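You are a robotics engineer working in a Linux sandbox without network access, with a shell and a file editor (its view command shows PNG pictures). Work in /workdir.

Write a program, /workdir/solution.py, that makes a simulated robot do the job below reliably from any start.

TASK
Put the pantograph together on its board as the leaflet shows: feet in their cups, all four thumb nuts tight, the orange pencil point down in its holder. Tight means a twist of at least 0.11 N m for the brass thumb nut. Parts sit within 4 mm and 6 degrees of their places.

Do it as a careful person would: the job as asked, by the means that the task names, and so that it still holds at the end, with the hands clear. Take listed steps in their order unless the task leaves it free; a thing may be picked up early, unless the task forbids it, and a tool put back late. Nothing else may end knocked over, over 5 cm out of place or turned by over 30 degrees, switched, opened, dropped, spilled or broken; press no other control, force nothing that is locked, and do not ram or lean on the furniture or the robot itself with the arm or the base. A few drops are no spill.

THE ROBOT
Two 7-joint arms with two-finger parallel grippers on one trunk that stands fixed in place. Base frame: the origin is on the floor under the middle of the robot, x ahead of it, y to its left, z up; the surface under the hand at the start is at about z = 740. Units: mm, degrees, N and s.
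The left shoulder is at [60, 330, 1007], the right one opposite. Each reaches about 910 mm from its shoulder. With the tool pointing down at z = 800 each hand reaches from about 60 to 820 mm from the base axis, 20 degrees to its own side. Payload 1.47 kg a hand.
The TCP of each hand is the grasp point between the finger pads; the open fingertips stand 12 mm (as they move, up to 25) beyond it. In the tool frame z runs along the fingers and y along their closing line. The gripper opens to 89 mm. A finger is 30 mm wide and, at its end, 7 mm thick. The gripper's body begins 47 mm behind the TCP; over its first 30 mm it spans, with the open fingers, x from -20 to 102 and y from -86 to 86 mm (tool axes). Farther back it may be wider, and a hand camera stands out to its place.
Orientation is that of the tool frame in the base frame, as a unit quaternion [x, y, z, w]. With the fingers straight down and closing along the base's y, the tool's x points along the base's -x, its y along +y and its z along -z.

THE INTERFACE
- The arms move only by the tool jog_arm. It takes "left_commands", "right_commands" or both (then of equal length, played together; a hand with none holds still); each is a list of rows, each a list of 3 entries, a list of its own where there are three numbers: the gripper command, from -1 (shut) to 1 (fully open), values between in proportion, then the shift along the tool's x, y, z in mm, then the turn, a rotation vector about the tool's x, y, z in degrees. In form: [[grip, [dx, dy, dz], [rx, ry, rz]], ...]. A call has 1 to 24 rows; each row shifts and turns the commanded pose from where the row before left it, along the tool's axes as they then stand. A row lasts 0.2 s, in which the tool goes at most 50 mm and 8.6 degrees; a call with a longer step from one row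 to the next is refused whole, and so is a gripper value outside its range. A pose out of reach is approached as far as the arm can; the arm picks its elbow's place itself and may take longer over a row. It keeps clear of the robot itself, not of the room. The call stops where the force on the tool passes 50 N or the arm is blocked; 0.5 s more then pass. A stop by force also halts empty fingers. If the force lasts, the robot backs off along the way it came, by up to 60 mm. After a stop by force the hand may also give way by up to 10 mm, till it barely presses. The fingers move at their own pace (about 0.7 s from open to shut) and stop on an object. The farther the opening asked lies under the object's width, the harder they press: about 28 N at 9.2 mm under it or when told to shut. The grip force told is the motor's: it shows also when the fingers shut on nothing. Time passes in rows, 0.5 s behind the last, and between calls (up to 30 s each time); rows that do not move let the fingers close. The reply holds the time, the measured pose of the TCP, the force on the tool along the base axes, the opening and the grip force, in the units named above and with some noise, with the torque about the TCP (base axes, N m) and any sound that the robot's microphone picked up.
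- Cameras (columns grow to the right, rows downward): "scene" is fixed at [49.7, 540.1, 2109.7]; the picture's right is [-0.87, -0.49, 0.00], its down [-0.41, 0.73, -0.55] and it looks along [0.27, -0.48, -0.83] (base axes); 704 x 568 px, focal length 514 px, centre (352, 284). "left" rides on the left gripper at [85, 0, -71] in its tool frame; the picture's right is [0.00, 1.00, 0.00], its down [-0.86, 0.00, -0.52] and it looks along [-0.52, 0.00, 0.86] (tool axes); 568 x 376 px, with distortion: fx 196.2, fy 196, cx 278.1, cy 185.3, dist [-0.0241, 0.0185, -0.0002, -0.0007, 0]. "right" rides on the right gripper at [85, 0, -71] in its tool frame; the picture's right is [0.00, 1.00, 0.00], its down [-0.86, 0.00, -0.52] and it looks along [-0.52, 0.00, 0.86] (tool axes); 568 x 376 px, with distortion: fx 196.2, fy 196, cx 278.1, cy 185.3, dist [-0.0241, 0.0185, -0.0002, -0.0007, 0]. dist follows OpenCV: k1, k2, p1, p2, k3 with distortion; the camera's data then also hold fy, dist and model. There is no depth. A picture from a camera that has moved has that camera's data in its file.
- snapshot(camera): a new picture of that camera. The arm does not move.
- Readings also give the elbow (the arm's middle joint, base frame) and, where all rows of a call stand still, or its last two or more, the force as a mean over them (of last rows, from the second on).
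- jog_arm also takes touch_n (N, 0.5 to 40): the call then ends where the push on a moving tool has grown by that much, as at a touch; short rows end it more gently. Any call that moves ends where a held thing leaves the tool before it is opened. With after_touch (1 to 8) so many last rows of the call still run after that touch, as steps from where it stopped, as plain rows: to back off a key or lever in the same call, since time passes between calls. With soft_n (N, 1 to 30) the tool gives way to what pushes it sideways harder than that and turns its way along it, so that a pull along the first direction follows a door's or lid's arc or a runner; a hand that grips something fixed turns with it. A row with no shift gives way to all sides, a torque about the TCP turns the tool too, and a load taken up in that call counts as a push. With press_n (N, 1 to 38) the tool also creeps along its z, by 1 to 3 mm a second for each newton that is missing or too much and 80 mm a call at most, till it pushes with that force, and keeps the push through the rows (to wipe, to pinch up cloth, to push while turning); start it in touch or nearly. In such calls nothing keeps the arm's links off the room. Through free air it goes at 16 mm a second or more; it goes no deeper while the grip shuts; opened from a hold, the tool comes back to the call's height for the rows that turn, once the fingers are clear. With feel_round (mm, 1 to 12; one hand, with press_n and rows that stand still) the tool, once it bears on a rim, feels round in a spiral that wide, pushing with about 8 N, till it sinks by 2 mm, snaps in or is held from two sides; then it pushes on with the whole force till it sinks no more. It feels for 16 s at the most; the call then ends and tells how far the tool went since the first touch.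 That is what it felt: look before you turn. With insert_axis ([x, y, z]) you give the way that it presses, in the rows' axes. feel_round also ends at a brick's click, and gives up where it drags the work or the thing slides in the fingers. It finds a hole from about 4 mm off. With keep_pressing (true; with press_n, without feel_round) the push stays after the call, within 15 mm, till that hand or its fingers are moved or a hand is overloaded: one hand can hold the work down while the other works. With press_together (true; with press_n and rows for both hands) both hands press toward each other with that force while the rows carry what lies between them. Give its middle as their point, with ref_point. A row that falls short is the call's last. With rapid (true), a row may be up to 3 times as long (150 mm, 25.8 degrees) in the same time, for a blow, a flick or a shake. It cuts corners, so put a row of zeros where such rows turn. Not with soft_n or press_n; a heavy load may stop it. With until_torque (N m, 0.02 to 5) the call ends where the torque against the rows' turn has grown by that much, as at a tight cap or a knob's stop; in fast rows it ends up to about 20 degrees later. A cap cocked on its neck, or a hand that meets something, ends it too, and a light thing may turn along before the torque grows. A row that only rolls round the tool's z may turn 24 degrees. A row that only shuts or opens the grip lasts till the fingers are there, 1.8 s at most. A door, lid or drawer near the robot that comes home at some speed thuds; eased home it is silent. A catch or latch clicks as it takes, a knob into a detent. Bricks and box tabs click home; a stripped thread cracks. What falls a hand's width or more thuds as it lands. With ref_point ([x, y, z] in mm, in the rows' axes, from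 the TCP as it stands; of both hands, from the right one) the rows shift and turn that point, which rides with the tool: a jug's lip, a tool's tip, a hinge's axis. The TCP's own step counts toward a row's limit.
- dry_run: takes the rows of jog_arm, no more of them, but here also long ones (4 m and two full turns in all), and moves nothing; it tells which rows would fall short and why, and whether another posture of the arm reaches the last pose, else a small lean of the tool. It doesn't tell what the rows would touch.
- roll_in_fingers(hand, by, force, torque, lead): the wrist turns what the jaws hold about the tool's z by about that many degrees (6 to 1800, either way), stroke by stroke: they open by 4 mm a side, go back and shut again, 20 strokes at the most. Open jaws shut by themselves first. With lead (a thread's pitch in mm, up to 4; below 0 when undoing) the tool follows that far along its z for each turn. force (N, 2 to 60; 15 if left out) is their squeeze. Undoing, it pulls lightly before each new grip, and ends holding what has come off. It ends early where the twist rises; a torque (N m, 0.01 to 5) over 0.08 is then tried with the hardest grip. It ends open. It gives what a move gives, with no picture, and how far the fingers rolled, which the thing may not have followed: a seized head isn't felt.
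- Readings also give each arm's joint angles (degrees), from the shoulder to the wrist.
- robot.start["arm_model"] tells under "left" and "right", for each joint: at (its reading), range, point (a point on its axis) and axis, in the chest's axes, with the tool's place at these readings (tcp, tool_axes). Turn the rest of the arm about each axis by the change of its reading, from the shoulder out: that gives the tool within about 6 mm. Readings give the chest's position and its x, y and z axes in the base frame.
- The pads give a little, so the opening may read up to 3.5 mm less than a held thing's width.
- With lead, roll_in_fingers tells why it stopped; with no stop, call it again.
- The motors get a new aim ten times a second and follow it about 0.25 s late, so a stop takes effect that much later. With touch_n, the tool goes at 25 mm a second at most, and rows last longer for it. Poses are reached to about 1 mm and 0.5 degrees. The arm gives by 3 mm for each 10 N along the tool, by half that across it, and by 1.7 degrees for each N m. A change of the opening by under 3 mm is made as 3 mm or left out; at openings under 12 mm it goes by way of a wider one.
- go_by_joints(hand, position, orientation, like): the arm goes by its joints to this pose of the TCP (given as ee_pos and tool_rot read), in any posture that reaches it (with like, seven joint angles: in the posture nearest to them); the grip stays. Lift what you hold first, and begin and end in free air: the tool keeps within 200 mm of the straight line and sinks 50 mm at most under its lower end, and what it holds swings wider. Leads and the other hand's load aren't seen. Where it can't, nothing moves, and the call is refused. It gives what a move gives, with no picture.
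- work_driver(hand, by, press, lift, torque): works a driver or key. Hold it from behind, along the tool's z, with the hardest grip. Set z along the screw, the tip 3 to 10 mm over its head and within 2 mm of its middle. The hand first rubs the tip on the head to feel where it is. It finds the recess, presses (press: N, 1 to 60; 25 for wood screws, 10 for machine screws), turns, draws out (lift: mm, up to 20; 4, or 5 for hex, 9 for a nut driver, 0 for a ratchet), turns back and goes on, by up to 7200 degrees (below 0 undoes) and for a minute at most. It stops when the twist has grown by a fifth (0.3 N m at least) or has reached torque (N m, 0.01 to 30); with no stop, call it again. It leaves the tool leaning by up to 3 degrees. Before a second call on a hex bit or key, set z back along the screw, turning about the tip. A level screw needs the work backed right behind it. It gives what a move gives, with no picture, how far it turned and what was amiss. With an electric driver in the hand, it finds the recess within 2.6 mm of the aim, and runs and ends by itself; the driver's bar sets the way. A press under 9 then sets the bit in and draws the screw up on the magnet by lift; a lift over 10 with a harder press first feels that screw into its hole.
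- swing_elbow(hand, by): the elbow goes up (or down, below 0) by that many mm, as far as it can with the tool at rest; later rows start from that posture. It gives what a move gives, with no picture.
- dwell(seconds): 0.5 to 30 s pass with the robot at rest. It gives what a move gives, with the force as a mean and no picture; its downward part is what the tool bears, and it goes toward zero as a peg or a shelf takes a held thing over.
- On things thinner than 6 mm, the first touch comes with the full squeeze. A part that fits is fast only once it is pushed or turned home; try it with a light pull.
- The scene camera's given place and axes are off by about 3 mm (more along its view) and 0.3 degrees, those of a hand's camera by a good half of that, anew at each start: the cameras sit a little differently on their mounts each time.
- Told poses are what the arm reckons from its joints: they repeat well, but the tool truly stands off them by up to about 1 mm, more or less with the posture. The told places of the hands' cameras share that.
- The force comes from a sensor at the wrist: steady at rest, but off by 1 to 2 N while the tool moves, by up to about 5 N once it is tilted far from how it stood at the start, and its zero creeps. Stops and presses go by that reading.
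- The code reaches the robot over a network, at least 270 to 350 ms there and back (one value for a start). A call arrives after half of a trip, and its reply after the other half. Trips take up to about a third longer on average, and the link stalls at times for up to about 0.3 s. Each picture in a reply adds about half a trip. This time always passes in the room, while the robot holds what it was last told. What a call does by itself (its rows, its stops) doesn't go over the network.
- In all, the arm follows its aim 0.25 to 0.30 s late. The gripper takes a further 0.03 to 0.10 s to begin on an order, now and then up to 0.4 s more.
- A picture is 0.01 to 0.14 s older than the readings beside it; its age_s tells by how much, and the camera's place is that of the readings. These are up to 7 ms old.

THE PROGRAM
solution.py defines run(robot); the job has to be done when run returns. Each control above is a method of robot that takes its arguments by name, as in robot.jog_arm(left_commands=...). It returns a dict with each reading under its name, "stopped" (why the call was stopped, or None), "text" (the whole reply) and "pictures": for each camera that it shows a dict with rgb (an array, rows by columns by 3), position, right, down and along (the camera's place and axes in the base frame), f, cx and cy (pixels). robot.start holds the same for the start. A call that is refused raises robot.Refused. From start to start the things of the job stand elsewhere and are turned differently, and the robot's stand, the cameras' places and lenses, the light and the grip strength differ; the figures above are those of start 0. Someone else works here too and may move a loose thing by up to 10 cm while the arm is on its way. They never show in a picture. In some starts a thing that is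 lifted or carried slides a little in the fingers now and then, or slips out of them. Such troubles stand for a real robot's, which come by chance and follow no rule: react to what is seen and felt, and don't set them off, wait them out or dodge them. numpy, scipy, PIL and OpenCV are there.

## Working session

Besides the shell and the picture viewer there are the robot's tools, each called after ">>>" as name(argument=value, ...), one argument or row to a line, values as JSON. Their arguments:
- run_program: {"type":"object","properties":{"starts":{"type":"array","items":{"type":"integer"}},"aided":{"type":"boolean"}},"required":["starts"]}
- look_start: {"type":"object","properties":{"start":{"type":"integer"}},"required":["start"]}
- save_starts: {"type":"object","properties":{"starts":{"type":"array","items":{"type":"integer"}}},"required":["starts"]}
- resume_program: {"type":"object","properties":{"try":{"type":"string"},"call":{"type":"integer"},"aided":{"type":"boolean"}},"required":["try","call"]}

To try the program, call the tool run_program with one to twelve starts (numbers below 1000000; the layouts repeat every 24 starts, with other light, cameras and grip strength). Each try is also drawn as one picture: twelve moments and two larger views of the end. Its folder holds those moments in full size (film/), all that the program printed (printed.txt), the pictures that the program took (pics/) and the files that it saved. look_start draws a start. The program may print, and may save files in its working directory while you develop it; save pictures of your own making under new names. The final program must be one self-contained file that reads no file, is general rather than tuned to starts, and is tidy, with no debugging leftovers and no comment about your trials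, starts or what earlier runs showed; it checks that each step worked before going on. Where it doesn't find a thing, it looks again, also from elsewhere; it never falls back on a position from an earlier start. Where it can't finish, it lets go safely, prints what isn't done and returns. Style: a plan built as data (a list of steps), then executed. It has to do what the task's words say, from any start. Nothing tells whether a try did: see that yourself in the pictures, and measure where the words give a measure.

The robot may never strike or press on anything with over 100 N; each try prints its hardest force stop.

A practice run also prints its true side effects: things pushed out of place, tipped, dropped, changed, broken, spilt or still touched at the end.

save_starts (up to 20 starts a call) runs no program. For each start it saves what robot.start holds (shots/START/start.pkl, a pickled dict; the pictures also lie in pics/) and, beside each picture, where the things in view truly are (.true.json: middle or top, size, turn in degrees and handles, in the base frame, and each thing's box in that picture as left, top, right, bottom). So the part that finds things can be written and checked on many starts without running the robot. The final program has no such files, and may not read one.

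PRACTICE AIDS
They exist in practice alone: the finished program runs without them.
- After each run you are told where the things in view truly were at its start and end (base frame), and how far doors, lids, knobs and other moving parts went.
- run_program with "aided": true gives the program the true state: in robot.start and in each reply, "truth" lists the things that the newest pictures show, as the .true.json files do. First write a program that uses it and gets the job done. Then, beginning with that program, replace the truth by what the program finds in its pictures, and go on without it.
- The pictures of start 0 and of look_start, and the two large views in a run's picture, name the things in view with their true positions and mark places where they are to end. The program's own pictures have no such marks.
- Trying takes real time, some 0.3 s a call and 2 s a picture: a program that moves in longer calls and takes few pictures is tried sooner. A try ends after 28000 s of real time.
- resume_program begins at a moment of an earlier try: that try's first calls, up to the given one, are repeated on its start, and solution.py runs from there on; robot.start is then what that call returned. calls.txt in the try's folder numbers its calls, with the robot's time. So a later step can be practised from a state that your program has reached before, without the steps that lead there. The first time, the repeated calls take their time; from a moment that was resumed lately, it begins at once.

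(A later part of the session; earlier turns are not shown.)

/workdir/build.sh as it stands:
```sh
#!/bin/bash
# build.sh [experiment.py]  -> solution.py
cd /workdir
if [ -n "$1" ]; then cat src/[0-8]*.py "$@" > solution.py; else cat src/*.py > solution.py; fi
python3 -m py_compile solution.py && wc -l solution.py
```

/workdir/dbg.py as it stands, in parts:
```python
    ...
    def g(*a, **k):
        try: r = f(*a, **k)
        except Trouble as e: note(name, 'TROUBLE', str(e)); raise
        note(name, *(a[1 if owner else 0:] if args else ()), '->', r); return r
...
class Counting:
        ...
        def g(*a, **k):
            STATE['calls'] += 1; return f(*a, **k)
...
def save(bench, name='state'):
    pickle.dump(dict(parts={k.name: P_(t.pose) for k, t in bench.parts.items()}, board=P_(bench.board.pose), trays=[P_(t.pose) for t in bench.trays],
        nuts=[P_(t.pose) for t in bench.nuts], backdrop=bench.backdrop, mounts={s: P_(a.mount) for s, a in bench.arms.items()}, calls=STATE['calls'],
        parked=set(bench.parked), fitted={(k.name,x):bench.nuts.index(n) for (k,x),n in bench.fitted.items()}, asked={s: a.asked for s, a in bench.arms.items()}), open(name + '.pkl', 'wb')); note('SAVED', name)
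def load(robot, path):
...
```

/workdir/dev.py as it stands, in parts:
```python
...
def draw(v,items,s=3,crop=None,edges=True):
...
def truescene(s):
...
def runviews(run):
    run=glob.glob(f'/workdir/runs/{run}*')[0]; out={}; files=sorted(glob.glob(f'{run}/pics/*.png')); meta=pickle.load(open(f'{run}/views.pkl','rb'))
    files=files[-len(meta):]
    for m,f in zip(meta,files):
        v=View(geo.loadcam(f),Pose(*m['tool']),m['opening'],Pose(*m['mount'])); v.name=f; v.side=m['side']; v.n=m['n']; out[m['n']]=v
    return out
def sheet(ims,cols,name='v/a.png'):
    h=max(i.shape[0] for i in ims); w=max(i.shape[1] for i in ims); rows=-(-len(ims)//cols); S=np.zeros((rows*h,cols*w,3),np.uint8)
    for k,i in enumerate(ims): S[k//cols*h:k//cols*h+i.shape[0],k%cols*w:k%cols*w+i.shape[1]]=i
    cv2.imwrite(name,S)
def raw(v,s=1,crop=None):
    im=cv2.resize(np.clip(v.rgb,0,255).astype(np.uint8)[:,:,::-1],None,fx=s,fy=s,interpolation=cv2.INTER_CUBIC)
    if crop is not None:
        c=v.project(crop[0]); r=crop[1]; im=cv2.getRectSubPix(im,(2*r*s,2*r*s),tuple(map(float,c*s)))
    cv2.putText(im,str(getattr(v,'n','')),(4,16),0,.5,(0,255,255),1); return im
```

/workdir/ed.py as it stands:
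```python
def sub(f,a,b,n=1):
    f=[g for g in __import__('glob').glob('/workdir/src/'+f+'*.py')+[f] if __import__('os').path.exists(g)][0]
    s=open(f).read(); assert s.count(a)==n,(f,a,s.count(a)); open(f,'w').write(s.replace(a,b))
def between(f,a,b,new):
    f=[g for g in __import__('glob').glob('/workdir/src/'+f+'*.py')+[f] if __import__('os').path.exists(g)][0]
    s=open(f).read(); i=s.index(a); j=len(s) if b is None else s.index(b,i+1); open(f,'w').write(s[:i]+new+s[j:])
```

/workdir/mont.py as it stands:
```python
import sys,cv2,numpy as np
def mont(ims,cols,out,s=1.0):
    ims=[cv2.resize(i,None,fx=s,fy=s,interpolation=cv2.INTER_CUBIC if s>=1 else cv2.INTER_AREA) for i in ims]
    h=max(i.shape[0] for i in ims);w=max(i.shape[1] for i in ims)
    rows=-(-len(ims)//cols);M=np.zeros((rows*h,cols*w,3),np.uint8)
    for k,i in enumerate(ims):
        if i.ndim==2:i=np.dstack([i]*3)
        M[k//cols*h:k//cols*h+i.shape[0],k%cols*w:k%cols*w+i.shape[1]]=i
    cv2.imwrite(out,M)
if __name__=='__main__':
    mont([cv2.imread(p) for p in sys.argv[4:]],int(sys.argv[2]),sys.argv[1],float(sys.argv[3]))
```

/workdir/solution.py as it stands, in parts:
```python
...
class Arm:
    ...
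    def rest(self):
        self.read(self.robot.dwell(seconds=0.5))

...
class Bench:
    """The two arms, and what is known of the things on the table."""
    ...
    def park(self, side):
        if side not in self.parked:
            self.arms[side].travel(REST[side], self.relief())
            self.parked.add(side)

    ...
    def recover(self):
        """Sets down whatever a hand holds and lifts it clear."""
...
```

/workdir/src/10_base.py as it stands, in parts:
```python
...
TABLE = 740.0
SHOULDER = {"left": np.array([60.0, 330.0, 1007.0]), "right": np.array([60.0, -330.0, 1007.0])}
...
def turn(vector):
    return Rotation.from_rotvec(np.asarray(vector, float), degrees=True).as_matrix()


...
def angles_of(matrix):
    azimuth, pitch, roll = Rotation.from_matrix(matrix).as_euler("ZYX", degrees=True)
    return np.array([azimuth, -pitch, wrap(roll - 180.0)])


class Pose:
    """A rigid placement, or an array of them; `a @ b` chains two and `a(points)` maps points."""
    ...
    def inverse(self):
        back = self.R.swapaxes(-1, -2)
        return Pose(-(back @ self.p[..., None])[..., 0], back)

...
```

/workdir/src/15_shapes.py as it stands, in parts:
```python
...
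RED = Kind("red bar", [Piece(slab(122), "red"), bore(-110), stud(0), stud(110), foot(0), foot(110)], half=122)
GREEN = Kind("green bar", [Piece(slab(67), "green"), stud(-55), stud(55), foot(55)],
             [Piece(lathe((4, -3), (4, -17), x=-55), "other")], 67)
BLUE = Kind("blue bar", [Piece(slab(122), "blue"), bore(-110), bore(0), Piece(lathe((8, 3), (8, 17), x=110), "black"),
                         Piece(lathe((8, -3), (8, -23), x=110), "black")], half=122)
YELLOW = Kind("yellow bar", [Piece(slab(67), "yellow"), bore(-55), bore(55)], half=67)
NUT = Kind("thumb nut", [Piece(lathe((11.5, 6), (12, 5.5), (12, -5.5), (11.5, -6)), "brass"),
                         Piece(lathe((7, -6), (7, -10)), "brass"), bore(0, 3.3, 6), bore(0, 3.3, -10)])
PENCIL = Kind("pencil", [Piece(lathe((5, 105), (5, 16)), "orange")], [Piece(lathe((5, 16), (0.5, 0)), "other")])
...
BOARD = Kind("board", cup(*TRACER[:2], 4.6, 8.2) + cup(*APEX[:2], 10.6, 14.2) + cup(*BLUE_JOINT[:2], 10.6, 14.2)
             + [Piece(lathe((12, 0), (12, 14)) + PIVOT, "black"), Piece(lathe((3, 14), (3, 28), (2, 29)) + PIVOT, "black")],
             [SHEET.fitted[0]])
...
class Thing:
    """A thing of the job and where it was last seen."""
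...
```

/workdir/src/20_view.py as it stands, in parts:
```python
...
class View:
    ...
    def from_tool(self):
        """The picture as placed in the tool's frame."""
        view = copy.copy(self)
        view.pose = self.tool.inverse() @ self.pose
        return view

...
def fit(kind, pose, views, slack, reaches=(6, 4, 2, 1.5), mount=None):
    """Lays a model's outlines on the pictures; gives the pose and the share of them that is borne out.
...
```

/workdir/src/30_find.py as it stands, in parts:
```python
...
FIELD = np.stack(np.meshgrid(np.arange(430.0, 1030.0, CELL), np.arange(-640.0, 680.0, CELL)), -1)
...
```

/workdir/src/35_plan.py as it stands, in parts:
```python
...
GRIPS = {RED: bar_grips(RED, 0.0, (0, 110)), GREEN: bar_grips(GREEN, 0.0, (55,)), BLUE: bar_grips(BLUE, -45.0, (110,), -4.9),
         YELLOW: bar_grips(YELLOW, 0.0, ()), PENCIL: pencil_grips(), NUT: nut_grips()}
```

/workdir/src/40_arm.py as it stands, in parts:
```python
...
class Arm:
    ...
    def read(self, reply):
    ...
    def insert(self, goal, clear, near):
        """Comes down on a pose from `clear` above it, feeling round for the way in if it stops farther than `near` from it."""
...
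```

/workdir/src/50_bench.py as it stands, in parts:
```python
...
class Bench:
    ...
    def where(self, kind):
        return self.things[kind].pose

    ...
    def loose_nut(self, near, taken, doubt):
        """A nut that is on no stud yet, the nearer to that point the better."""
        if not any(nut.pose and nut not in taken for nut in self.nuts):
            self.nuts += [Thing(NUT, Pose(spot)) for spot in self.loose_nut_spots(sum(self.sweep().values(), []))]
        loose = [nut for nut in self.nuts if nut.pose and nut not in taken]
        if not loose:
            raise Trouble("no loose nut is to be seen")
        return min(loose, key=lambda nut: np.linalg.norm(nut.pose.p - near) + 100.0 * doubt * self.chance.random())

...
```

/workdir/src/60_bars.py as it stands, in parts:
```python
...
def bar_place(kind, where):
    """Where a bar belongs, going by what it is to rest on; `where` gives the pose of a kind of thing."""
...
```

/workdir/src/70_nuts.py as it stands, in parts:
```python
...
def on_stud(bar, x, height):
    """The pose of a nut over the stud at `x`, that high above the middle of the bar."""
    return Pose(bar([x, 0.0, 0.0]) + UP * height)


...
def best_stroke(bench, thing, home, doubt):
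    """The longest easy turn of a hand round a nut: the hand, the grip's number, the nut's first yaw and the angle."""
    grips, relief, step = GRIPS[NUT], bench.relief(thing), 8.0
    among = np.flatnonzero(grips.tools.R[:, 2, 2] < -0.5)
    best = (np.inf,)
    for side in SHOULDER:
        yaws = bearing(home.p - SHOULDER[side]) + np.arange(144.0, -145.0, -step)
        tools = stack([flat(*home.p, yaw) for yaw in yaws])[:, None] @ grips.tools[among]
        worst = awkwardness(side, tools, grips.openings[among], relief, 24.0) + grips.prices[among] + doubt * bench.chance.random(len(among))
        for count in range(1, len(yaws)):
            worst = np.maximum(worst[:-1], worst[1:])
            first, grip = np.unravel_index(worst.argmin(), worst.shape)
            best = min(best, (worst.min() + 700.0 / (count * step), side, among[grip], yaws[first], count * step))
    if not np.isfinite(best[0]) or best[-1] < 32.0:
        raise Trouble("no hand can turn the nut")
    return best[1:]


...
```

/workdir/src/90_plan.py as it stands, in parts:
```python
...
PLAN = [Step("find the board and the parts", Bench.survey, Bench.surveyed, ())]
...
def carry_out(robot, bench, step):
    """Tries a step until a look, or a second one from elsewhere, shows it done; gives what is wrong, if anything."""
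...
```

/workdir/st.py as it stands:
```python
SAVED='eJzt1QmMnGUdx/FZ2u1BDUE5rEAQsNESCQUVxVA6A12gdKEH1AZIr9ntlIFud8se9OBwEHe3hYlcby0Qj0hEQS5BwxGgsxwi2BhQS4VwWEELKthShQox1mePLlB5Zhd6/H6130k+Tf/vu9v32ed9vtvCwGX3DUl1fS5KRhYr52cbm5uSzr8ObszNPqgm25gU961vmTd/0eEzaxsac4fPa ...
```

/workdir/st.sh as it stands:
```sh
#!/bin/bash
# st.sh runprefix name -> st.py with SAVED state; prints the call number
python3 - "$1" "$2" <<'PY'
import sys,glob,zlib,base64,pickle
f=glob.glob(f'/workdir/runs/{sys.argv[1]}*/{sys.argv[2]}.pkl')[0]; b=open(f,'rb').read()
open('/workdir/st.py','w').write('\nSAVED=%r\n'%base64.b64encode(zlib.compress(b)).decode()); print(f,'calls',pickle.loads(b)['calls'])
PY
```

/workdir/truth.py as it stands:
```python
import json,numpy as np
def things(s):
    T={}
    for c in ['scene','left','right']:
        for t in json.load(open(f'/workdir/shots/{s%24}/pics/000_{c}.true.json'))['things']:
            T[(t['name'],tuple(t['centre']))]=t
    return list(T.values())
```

```bash
cd /workdir && python3 - <<'E'
import sys; sys.path.insert(0,'/workdir')
from ed import *
sub('50','loose = [nut for nut in self.nuts if nut.pose and nut not in taken]','loose = [nut for nut in self.nuts if nut.pose and nut not in taken][:4 - len(taken)]')
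E
cat > t11.py <<'E'
from dev import *
exec(''.join(open(f).read() for f in sorted(glob.glob('/workdir/src/[5-9]*.py'))))
def note(*a): pass
class B(Bench):
    def __init__(s,S):
        s.backdrop=np.full(FIELD.shape[:2],TABLE,np.float32); s.board=S['board']; s.trays=[S['lt'],S['rt']]; s.nuts=[]
        s.parts={k:Thing(k) for k in (RED,GREEN,BLUE,YELLOW)}; s.things={BOARD:s.board,**s.parts}; s.chance=np.random.default_rng(0)
        for k in s.parts: s.parts[k].pose=bar_place(k,s.where)
for s in range(24):
    b=B(truescene(s)); out=[]; t=time.time()
    for _,k,x in STUDS:
        home=on_stud(b.where(k),x,NUT_HOME); n=Thing(NUT,home)
        try:
            side,num,yaw,span=best_stroke(b,n,home,0.0); g=GRIPS[NUT].tools[num]; h=g.inverse()
            out.append(f'{side[0]} d{np.linalg.norm((home.p-SHOULDER[side])[:2]):.0f} L{angles_of(g.R)[1]:.0f} x{h.p[0]:.0f} dp{25.1-h.p[2]:.0f} sp{span:.0f}')
        except Trouble as e: out.append('NONE')
    print(s,' | '.join(out),f'{time.time()-t:.1f}s')
E
python3 t11.py
```

```text
0 l d713 L20 x-8 dp7 sp128 | l d809 L35 x-8 dp5 sp64 | l d651 L-5 x0 dp7 sp240 | l d753 L25 x-8 dp7 sp96 2.7s
1 r d655 L-5 x0 dp7 sp256 | l d563 L-10 x4 dp7 sp256 | l d714 L20 x-8 dp7 sp128 | l d614 L-10 x4 dp7 sp256 6.4s
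2 l d710 L20 x-8 dp7 sp128 | l d806 L35 x-8 dp5 sp64 | l d650 L-5 x0 dp7 sp240 | r d741 L25 x-8 dp7 sp96 3.2s
3 l d709 L20 x-8 dp7 sp128 | l d807 L35 x-8 dp5 sp64 | l d653 L-5 x0 dp7 sp240 | l d756 L30 x-11 dp7 sp96 3.0s
4 l d697 L20 x-8 dp7 sp144 | l d798 L35 x-8 dp5 sp80 | l d648 L-5 x0 dp7 sp240 | r d710 L20 x-8 dp7 sp128 4.1s
5 l d690 L-0 x-0 dp7 sp240 | l d789 L30 x-8 dp5 sp64 | l d636 L-5 x0 dp7 sp240 | l d740 L25 x-8 dp7 sp96 3.6s
6 l d675 L-0 x-0 dp7 sp240 | l d768 L30 x-11 dp7 sp80 | l d609 L-10 x4 dp7 sp256 | l d709 L20 x-8 dp7 sp128 4.6s
7 l d630 L-5 x0 dp7 sp240 | l d729 L25 x-8 dp7 sp112 | l d576 L-10 x4 dp7 sp256 | l d681 L-0 x-0 dp7 sp240 5.5s
8 l d690 L-0 x-0 dp7 sp240 | l d792 L35 x-11 dp7 sp80 | l d643 L-5 x0 dp7 sp240 | r d742 L25 x-8 dp7 sp96 3.9s
9 l d749 L25 x-8 dp7 sp96 | l d720 L25 x-8 dp7 sp128 | l d651 L-5 x0 dp7 sp240 | l d615 L-10 x4 dp7 sp256 4.3s
10 l d700 L20 x-8 dp7 sp144 | l d797 L35 x-8 dp5 sp80 | l d641 L-5 x0 dp7 sp240 | l d744 L25 x-8 dp7 sp96 3.4s
11 l d615 L-10 x4 dp7 sp256 | l d639 L-5 x0 dp7 sp240 | r d666 L-0 x-0 dp7 sp240 | l d741 L25 x-8 dp7 sp96 5.9s
12 l d671 L-0 x-0 dp7 sp240 | l d771 L30 x-11 dp7 sp80 | l d620 L-10 x4 dp7 sp256 | r d723 L25 x-8 dp7 sp128 4.5s
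13 l d719 L25 x-8 dp7 sp128 | r d795 L35 x-8 dp5 sp80 | r d652 L-5 x0 dp7 sp240 | r d690 L-0 x-0 dp7 sp240 4.2s
14 l d632 L-5 x0 dp7 sp240 | l d731 L25 x-8 dp7 sp112 | l d577 L-10 x4 dp7 sp256 | l d682 L-0 x-0 dp7 sp240 6.1s
15 l d629 L-5 x0 dp7 sp240 | l d735 L25 x-8 dp7 sp112 | l d593 L-10 x4 dp7 sp256 | l d702 L20 x-8 dp7 sp144 5.6s
16 l d691 L-0 x-0 dp7 sp240 | l d783 L30 x-8 dp5 sp80 | l d623 L-10 x4 dp7 sp256 | l d722 L25 x-8 dp7 sp128 3.4s
17 l d658 L-0 x-0 dp7 sp240 | l d761 L30 x-11 dp7 sp96 | l d613 L-10 x4 dp7 sp256 | r d677 L-0 x-0 dp7 sp240 5.4s
18 l d575 L-10 x4 dp7 sp256 | l d616 L-10 x4 dp7 sp256 | l d677 L-0 x-0 dp7 sp240 | l d711 L20 x-8 dp7 sp128 6.1s
19 r d766 L30 x-11 dp7 sp96 | r d666 L-0 x-0 dp7 sp240 | l d715 L20 x-8 dp7 sp128 | r d635 L-5 x0 dp7 sp240 4.6s
20 l d682 L-0 x-0 dp7 sp240 | l d785 L30 x-11 dp7 sp64 | l d636 L-5 x0 dp7 sp240 | r d739 L25 x-8 dp7 sp96 4.1s
21 r d588 L-10 x4 dp7 sp256 | l d689 L-0 x-0 dp7 sp240 | r d629 L-5 x0 dp7 sp240 | r d724 L25 x-8 dp7 sp128 6.4s
22 l d648 L-5 x0 dp7 sp240 | l d752 L25 x-8 dp7 sp96 | l d607 L-10 x4 dp7 sp256 | l d715 L25 x-8 dp7 sp128 4.9s
23 l d626 L-5 x0 dp7 sp240 | l d725 L25 x-8 dp7 sp128 | l d571 L-10 x4 dp7 sp256 | l d675 L-0 x-0 dp7 sp240 5.5s
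```

```bash
cd /workdir && python3 - <<'E'
import sys; sys.path.insert(0,'/workdir')
from ed import *
sub('70','''    best = (np.inf,)
''','''    prices = grips.prices[among] + 5.0 * abs(grips.tools.R[among, 0, 2]) + doubt * bench.chance.random(len(among))
    best = (np.inf,)
''')
sub('70',''' + grips.prices[among] + doubt * bench.chance.random(len(among))
        for count''',''' + prices
        for count''')
E
cat > plan.sh <<'E'
#!/bin/bash
# plan.sh "python list of step numbers" [resume]: dev build that runs those steps of PLAN, saving the state after each
cd /workdir
cat > x9.py <<PY

@guarded
def run(robot):
    bench = load(robot, SAVED) if "$2" else Bench(robot)
    for n in $1:
        wrong = carry_out(robot, bench, PLAN[n]); note('STEP', n, PLAN[n].words, wrong, STATE['clock'])
        if wrong: print(n, wrong); break
        bench.arms['left'].rest(); save(bench, f's{n}')
    bench.recover()
    for side in SHOULDER: bench.park(side)
PY
if [ -n "$2" ]; then ./build.sh src/90_plan.py dbg.py st.py x9.py; else ./build.sh src/90_plan.py dbg.py x9.py; fi
E
chmod +x plan.sh
./st.sh 018_start5 state; ./plan.sh "[13,7,8]" resume
```

```text
/workdir/runs/018_start5/state.pkl calls 298
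1768 solution.py
```

>>> resume_program(
  try="018_start5",
  call=298,
)

```text
start 5: the program ran to its end; ended at 1217 s after 349 calls; force stops 0; side effects: none; picture: runs/022_start5/film.png
truly, at the start (base frame, mm): pantograph board middle [717.0, 89.0, 760.0], turned -88.0 degrees; red pantograph bar middle [727.0, 450.0, 768.0], turned 0.0 degrees; green pantograph bar middle [708.0, 365.0, 764.0], turned 169.0 degrees; blue pantograph bar middle [735.0, -150.0, 770.0], turned 0.0 degrees; yellow pantograph bar middle [735.0, -210.0, 773.0], turned 0.0 degrees; jumbo pencil middle [737.0, 511.0, 801.0], turned -90.0 degrees; brass thumb nut middle [596.0, -335.0, 748.0], turned -21.0 degrees; brass thumb nut middle [713.0, -313.0, 752.0], turned 175.0 degrees; brass thumb nut middle [617.0, -212.0, 757.0], turned -164.0 degrees; brass thumb nut middle [883.0, -244.0, 752.0], turned -117.0 degrees; upper bar board middle [735.0, -210.0, 755.0], turned -90.0 degrees
truly, at the end (base frame, mm): pantograph board middle [717.0, 89.0, 760.0], turned -88.0 degrees; red pantograph bar middle [734.0, 181.0, 771.0], turned -40.0 degrees; green pantograph bar middle [697.0, 70.0, 771.0], turned -40.0 degrees; blue pantograph bar middle [739.0, 35.0, 772.0], turned -136.0 degrees; yellow pantograph bar middle [694.0, 143.0, 775.0], turned 44.0 degrees; jumbo pencil middle [660.0, -41.0, 804.0], turned -161.0 degrees; brass thumb nut middle [596.0, -335.0, 748.0], turned -21.0 degrees; brass thumb nut middle [713.0, -313.0, 752.0], turned 175.0 degrees; brass thumb nut middle [617.0, -212.0, 757.0], turned -164.0 degrees; brass thumb nut middle [909.0, 101.0, 748.0], turned 93.0 degrees; lower bar board middle [727.0, 451.0, 765.0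], turned -90.0 degrees; upper bar board middle [735.0, -210.0, 755.0], turned -90.0 degrees
7 no hand can get a useful grip on the thumb nut
```

```bash
cd /workdir && cat runs/022_start5/log.txt | grep -v "changed by as much" | cut -c1-200 | tail -120
```

```text
[17s c6 p4] find_pencil (. .) -> <[736.2 511.4 748.6] y0.0 t0.5>
[17s c6 p4] locate pencil -> (. .)
[27s c10 p5]   fit reach pencil (5) s 0.76 <[736.6 510.9 748.5] y45.0 t0.8> d [-0.05 -0.63 -0.07] [-0.36 -0.    0.01]
[27s c10 p5]   fit reach pencil (5 5 3 4) s 0.74 <[736.2 511.3 748.6] y45.0 t0.5> d [-0.05 -0.1   0.02] [0. 0. 0.]
[54s c22 p6]   fit in_hand pencil (6) s 0.80 <[-16.7  -0.6 103.5] y-0.1 t169.8> d [-0.62  0.64  0.03] [-0.    0.43 -0.  ]
[54s c22 p6] in_hand left pencil <[-16.1  -0.  103.7] y-0.1 t170.2> (.) -> <[-16.7  -0.6 103.5] y-0.1 t169.8>
[54s c22 p6] pick pencil left 36 <[733.8 510.3 853.5] y45.1 t169.9> (. .) -> <[-16.7  -0.6 103.5] y-0.1 t169.8>
[73s c28 p8]   fit in_hand pencil (7 8) s 0.24 <[-16.7  -0.4 103.5] y-0.1 t169.7> d [ 0.01 -0.25  0.  ] [-0.    0.05 -0.  ]
[73s c28 p8] in_hand left pencil <[-16.7  -0.6 103.5] y-0.1 t169.8> (. .) -> <[-23.3   0.2 108.1] y-0.1 t165.1>
[73s c28 p8]   fit sighted blue bar (7 8) s 0.87 <[737.2  34.5 776.2] y-136.5 t0.0> d [ 0.59 -0.22  1.09] [ 0.    0.   -0.07]
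[122s c37 p8] pencil -3.42 [-0.31  0.95 -3.42] [0.6 0.3 0.1]
[147s c46 p10] pencil_seated 0.97 [ 0.29 -0.16 -0.87] <[658.4 -41.3 751.1] y0.0 t1.0>
[147s c46 p10] STEP 13 set the pencil in its holder None 635.90
[148s c47 p10] SAVED s13
[184s c58 p13] nut_spots (. . .) -> ([ 883. -244.  755.])
[184s c58 p13] find_nut (. . .) [ 883. -244.  755.] -> <[ 884.1 -244.1  753.6] y-0.5 t56.0>
[184s c58 p13] locate thumb nut -> (. . .)
[185s c58 p13] relay -> (17.69 right 1493 <[626.5  59.6 763.9] y-40.0 t20.0>)
[198s c62 p14]   fit reach thumb nut (14) s 0.89 <[ 884.2 -244.2  752.7] y-0.4 t56.1> d [ 0.76 -0.1  -0.44] [0.02 0.13 0.03]
[198s c62 p14]   fit reach thumb nut (14 14 11 12 13) s 0.86 <[ 884.3 -244.1  753.4] y-0.5 t56.0> d [ 0.22 -0.07  0.03] [0. 0. 0.]
[219s c71 p15]   fit in_hand thumb nut (15) s 0.86 <[-8.5  0.1 20.7] y173.9 t88.8> d [-0.24 -0.05 -0.22] [0.   0.96 0.  ]
[219s c71 p15] in_hand right thumb nut <[-8.3 -0.  21. ] y155.2 t89.7> (.) -> <[-8.5  0.1 20.7] y173.9 t88.8>
[219s c71 p15] pick thumb nut right 1493 <[ 879.2 -243.9  775.1] y1.0 t146.0> (. . .) -> <[-8.5  0.1 20.7] y173.9 t88.8>
[245s c77 p16]   fit in_hand thumb nut (16) s 0.80 <[-8.5  0.  20.9] y175.4 t88.3> d [0.23 0.01 0.01] [ 0.   0.4 -0. ]
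[245s c77 p16] in_hand right thumb nut <[-8.5  0.1 20.7] y173.9 t88.8> (.) -> <[-8.5  0.  20.9] y175.4 t88.3>
[261s c81 p16] put_down right thumb nut <[-8.5  0.1 20.7] y173.9 t88.8> <[626.5  59.6 763.9] y-40.0 t20.0> 34.00 -> None
[298s c95 p19] nut_spots (. . .) -> ([625.  59. 755.])
[298s c95 p19] find_nut (. . .) [625.  59. 755.] -> <[626.1  59.5 761.9] y0.0 t1.2>
[298s c95 p19]   fit resting thumb nut (17 18 19) s 0.86 <[626.2  59.5 762.1] y0.0 t0.0> d [ 0.04 -0.07  0.  ] [0. 0. 0.]
[298s c95 p19] locate thumb nut -> (. . .)
[318s c100 p20]   fit reach thumb nut (20) s 0.87 <[625.4  59.5 761.7] y45.0 t0.1> d [-0.5   0.54 -0.39] [-0.    0.1  -0.01]
[318s c100 p20]   fit reach thumb nut (20 20 17 18 19) s 0.83 <[625.8  59.5 762. ] y45.0 t0.0> d [-0.2   0.3  -0.09] [0. 0. 0.]
[342s c109 p21]   fit in_hand thumb nut (21) s 0.68 <[-11.3  -0.6  18.6] y0.2 t150.3> d [-0.17  0.56 -0.03] [-0.   -0.37  0.  ]
[342s c109 p21] in_hand left thumb nut <[-11.1   0.   18.6] y0.2 t150.0> (.) -> <[-16.4  -0.7  22.2] y0.2 t143.0>
[342s c109 p21] pick thumb nut left 1162 <[626.5  59.8 783.2] y45.0 t150.0> (. . .) -> <[-16.4  -0.7  22.2] y0.2 t143.0>
[364s c116 p23]   fit in_hand thumb nut (22 23) s 0.83 <[-16.7  -0.1  22. ] y0.2 t142.7> d [-0.36 -0.6  -0.04] [ 0.    0.28 -0.  ]
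[364s c116 p23] in_hand left thumb nut <[-16.4  -0.7  22.2] y0.2 t143.0> (. .) -> <[-16.7  -0.1  22. ] y0.2 t142.7>
[364s c116 p23]   fit sighted red bar (22 23) s 0.96 <[733.  181.4 769. ] y-39.9 t0.0> d [ 0.    0.12 -0.12] [0.   0.   0.04]
[412s c127 p24]   fit in_hand thumb nut (24) s 0.80 <[-16.9  -0.2  21.9] y0.2 t141.9> d [-0.2   0.03 -0.05] [ 0.   0.8 -0. ]
[412s c127 p24] in_hand left thumb nut <[-16.7  -0.1  22. ] y0.2 t142.7> (.) -> <[-16.9  -0.2  21.9] y0.2 t141.9>
[412s c127 p24] start red bar 110.00 -0.09 [-0.04 -0.25 -0.09] [0.5 0.7 2.8] <[817.4 110.6 794.3] y-14.9 t0.3>
[448s c140 p27] nut_height red bar 110.00 0.25 [ 0.26  0.14 -8.64]
[467s c149 p30] nut_height red bar 110.00 0.19 [2.67 1.3  2.68]
[467s c149 p30] RETRY set a nut on the red bar's end stud the pictures do not show it done
[491s c160 p33] nut_spots (. . .) -> ([883. 113. 755.] [958.  65. 755.])
[523s c172 p36] nut_spots (. . .) -> ([883. 113. 755.] [967.  68. 755.])
[524s c172 p36] find_nut (. . .) [883. 113. 755.] -> <[885.4 113.9 752.2] y-6.0 t37.2>
[524s c172 p36] locate thumb nut -> (. . .)
[525s c172 p36] relay -> (19.54 left 1377 <[566.2   0.3 751.1] y50.0 t10.0>)
[544s c178 p37]   fit reach thumb nut (37) s 0.81 <[885.4 113.8 751.9] y9.5 t37.2> d [ 0.11  0.02 -0.28] [ 0.05  0.05 -0.  ]
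[544s c178 p37]   fit reach thumb nut (37 37 34 35 36) s 0.84 <[885.5 113.9 752.2] y9.5 t37.2> d [ 0.1   0.01 -0.02] [0. 0. 0.]
[570s c190 p38]   fit in_hand thumb nut (38) s 0.78 <[-11.2  -0.1  23.1] y0.7 t110.2> d [-0.39  0.08 -0.14] [ 0.   -0.23 -0.  ]
[570s c190 p38] in_hand left thumb nut <[-10.9  -0.   23.4] y0.7 t110.0> (.) -> <[-11.2  -0.1  23.1] y0.7 t110.2>
[570s c190 p38] pick thumb nut left 1377 <[878.  119.3 776.1] y33.7 t139.6> (. . .) -> <[-11.2  -0.1  23.1] y0.7 t110.2>
[590s c195 p39]   fit in_hand thumb nut (39) s 0.68 <[-11.   -0.5  23.5] y0.7 t109.3> d [0.47 0.43 0.  ] [-0.    0.95 -0.  ]
[590s c195 p39] in_hand left thumb nut <[-11.2  -0.1  23.1] y0.7 t110.2> (.) -> <[-14.9  -0.9  28.5] y0.5 t115.9>
[601s c199 p39] put_down left thumb nut <[-11.2  -0.1  23.1] y0.7 t110.2> <[566.2   0.3 751.1] y50.0 t10.0> 34.00 -> None
[627s c211 p42] nut_spots (. . .) -> ([562.  -4. 755.])
[627s c211 p42] find_nut (. . .) [562.  -4. 755.] -> <[561.3  -3.7 750.3] y-0.4 t1.5>
[627s c211 p42]   fit resting thumb nut (40 41 42) s 0.64 <[561.2  -3.6 750. ] y0.0 t0.0> d [-0.1   0.11  0.  ] [0. 0. 0.]
[627s c211 p42] locate thumb nut -> (. . .)
[639s c216 p43]   fit reach thumb nut (43) s 0.79 <[561.7  -4.  749.7] y-105.0 t0.0> d [ 0.2   0.57 -0.33] [-0.01 -0.02 -0.  ]
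[639s c216 p43]   fit reach thumb nut (43 43 40 41 42) s 0.72 <[561.5  -3.8 750.1] y-105.0 t0.0> d [0.06 0.35 0.14] [0. 0. 0.]
[667s c229 p44]   fit in_hand thumb nut (44) s 0.68 <[-11.1   0.7  19.1] y-0.1 t150.3> d [-0.08 -0.7  -0.05] [-0.   -0.35 -0.  ]
[667s c229 p44] in_hand left thumb nut <[-11.   -0.   19.1] y-0.1 t150.0> (.) -> <[-17.5   0.8  23.7] y-0.1 t141.1>
[667s c229 p44] pick thumb nut left 1162 <[561.   -4.1 771.2] y-105.0 t150.0> (. . .) -> <[-17.5   0.8  23.7] y-0.1 t141.1>
[687s c236 p46]   fit in_hand thumb nut (45 46) s 0.87 <[-17.9  -0.2  23.3] y-0.1 t141.5> d [-0.58  0.95  0.07] [-0.   -0.42  0.  ]
[687s c236 p46] in_hand left thumb nut <[-17.5   0.8  23.7] y-0.1 t141.1> (. .) -> <[-17.9  -0.2  23.3] y-0.1 t141.5>
[687s c236 p46]   fit sighted red bar (45 46) s 0.98 <[732.9 181.3 768.9] y-39.9 t0.0> d [ 0.    0.06 -0.2 ] [0.   0.   0.03]
[722s c246 p47]   fit in_hand thumb nut (47) s 0.88 <[-17.6  -0.3  23.5] y-0.1 t141.2> d [0.35 0.18 0.03] [-0.    0.37  0.  ]
[722s c246 p47] in_hand left thumb nut <[-17.9  -0.2  23.3] y-0.1 t141.5> (.) -> <[-17.6  -0.3  23.5] y-0.1 t141.2>
[722s c246 p47] start red bar 110.00 -1.17 [ 0.44  0.06 -1.17] [1.9 0.3 2.5] <[818.3 110.8 793.3] y-14.8 t0.1>
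[756s c259 p50] nut_height red bar 110.00 0.14 [ 3.38 -0.8   9.08]
[774s c268 p53] nut_height red bar 110.00 0.19 [2.64 1.36 2.83]
[774s c268 p53] RETRY set a nut on the red bar's end stud the pictures do not show it done
[800s c279 p56] nut_spots (. . .) -> ([904. 101. 755.])
[831s c291 p59] nut_spots (. . .) -> ([904. 101. 755.] [970.  71. 755.])
[831s c291 p59] find_nut (. . .) [904. 101. 755.] -> <[908.5 101.6 746.8] y0.0 t173.9>
[831s c291 p59]   fit resting thumb nut (57 58 59) s 0.78 <[908.1 101.7 746. ] y0.0 t180.0> d [-0.4  -0.05  0.  ] [0. 0. 0.]
[831s c291 p59] locate thumb nut -> (. . .)
[831s c291 p59] relay -> (inf None None None)
[831s c291 p59] RETRY set a nut on the red bar's end stud no hand can get a useful grip on the thumb nut
[870s c304 p62] nut_spots (. . .) -> ([904. 101. 755.] [967.  68. 755.])
[870s c304 p62] find_nut (. . .) [904. 101. 755.] -> <[908.8 101.5 746.5] y-0.0 t173.3>
[870s c304 p62]   fit resting thumb nut (60 61 62) s 0.78 <[908.3 101.4 746. ] y0.0 t180.0> d [-0.49  0.08  0.  ] [0. 0. 0.]
[870s c304 p62] locate thumb nut -> (. . .)
[870s c304 p62] relay -> (inf None None None)
[870s c304 p62] RETRY set a nut on the red bar's end stud no hand can get a useful grip on the thumb nut
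[910s c317 p65] nut_spots (. . .) -> ([904. 101. 755.] [967.  68. 755.])
[910s c317 p65] find_nut (. . .) [904. 101. 755.] -> <[908.5 101.5 746.9] y0.0 t174.1>
[910s c317 p65]   fit resting thumb nut (63 64 65) s 0.78 <[908.1 101.5 746. ] y0.0 t180.0> d [-0.47 -0.04  0.  ] [0. 0. 0.]
[910s c317 p65] locate thumb nut -> (. . .)
[910s c317 p65] relay -> (inf None None None)
[910s c317 p65] RETRY set a nut on the red bar's end stud no hand can get a useful grip on the thumb nut
[950s c330 p68] nut_spots (. . .) -> ([904. 101. 755.] [967.  68. 755.])
[950s c330 p68] find_nut (. . .) [904. 101. 755.] -> <[908.6 101.4 746.7] y0.0 t174.9>
[950s c330 p68]   fit resting thumb nut (66 67 68) s 0.77 <[908.1 101.4 746. ] y0.0 t180.0> d [-0.46  0.05  0.  ] [0. 0. 0.]
[950s c330 p68] locate thumb nut -> (. . .)
[950s c330 p68] relay -> (inf None None None)
[950s c330 p68] RETRY set a nut on the red bar's end stud no hand can get a useful grip on the thumb nut
[988s c343 p71] nut_spots (. . .) -> ([904. 101. 755.] [967.  68. 755.])
[988s c343 p71] find_nut (. . .) [904. 101. 755.] -> <[908.9 101.4 746.7] y0.0 t174.2>
[988s c343 p71]   fit resting thumb nut (69 70 71) s 0.78 <[908.4 101.5 746. ] y0.0 t180.0> d [-0.47 -0.02  0.  ] [0. 0. 0.]
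[988s c343 p71] locate thumb nut -> (. . .)
[989s c343 p71] relay -> (inf None None None)
[989s c343 p71] RETRY set a nut on the red bar's end stud no hand can get a useful grip on the thumb nut
[989s c343 p71] STEP 7 set a nut on the red bar's end stud no hand can get a useful grip on the thumb nut 1203.40
```

```bash
cd /workdir && cat > t12.py <<'E'
from dev import *
V=runviews('022'); g=GRIPS[NUT]
h=g.tools[1162].inverse()
ims=[]
for n in (21,22,24,47):
    v=V[n].from_tool()
    p,s=fit(NUT,h,[v],[1,.5,.5,0,2,0],(4,3,2,1.5,1.5))
    q,s2=fit(NUT,Pose([-16.4,0,22.2],turn([0,7,0])@h.R),[v],[5,2.5,2.5,0,10,0],(4,3,2,1.5,1.5))
    print(n,p.p,p.tilt,s,q.p,q.tilt,s2)
    ims+=[raw(v,5,(h.p,32)),draw(v,[(NUT,p)],5,(h.p,32)),draw(v,[(NUT,q)],5,(h.p,32))]
sheet(ims,6)
E
python3 t12.py
```

```text
21 [-10.9   -0.55  18.22] 150.40927221618173 0.6712932275893706 [-16.65  -0.73  22.44] 143.67076311549326 0.923527804045205
22 [-11.28   0.08  17.95] 150.48382550558958 0.6570393140220296 [-16.84   0.    22.09] 144.41566391590837 0.84594082163208
24 [-11.16   0.06  18.  ] 150.24009524840437 0.5802803854024353 [-17.63  -0.21  22.58] 141.89823741783525 0.801810900781003
47 [-10.63  -0.22  18.36] 150.0316477461674 0.6634598008609591 [-16.44  -0.37  22.44] 141.27321002418373 0.8801096266936953
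```

View /workdir/v/a.png

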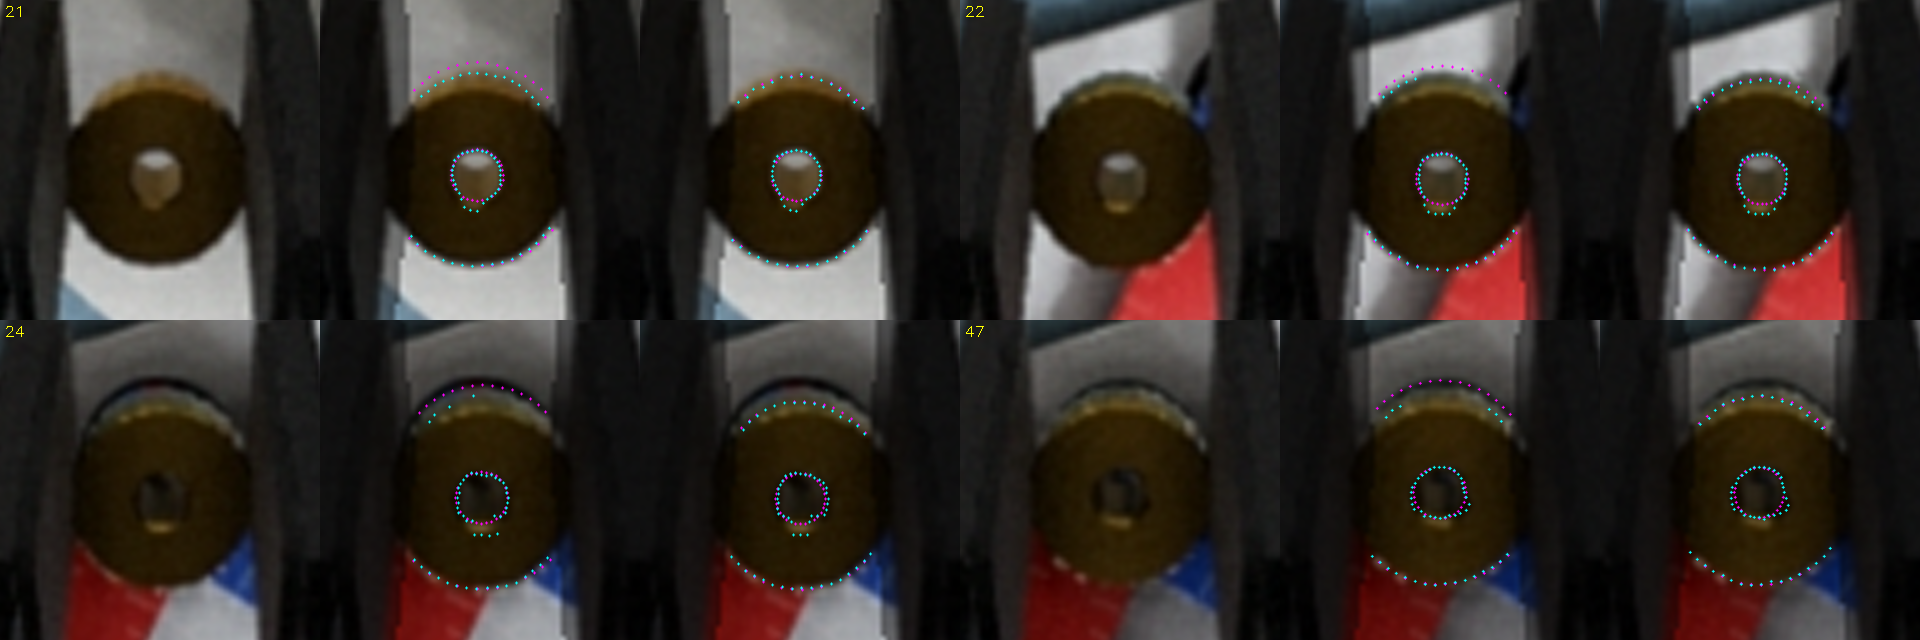

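```bash
cd /workdir && cat > t12.py <<'E'
from dev import *
V=runviews('022'); g=GRIPS[PENCIL]
h=Pose([-16.7,-0.6,103.5],g.tools[36].inverse().R)
ims=[]
for n in (6,7,8):
    v=V[n].from_tool()
    p,s=fit(PENCIL,h,[v],[1,.5,.5,0,2,0],(4,3,2,1.5,1.5))
    print(n,p.p,p.tilt,s)
    ims+=[draw(v,[(PENCIL,p)],4,(h([0,0,60]),70))]
sheet(ims,3)
E
python3 t12.py
```

```text
6 [-17.28  -0.96 103.38] 169.4763111095161 0.9495931436374819
7 [-16.69  -0.46 103.5 ] 169.96815487525336 0.23627657103863453
8 [-16.69  -0.45 103.5 ] 169.95733417843203 0.21411831211090424
```

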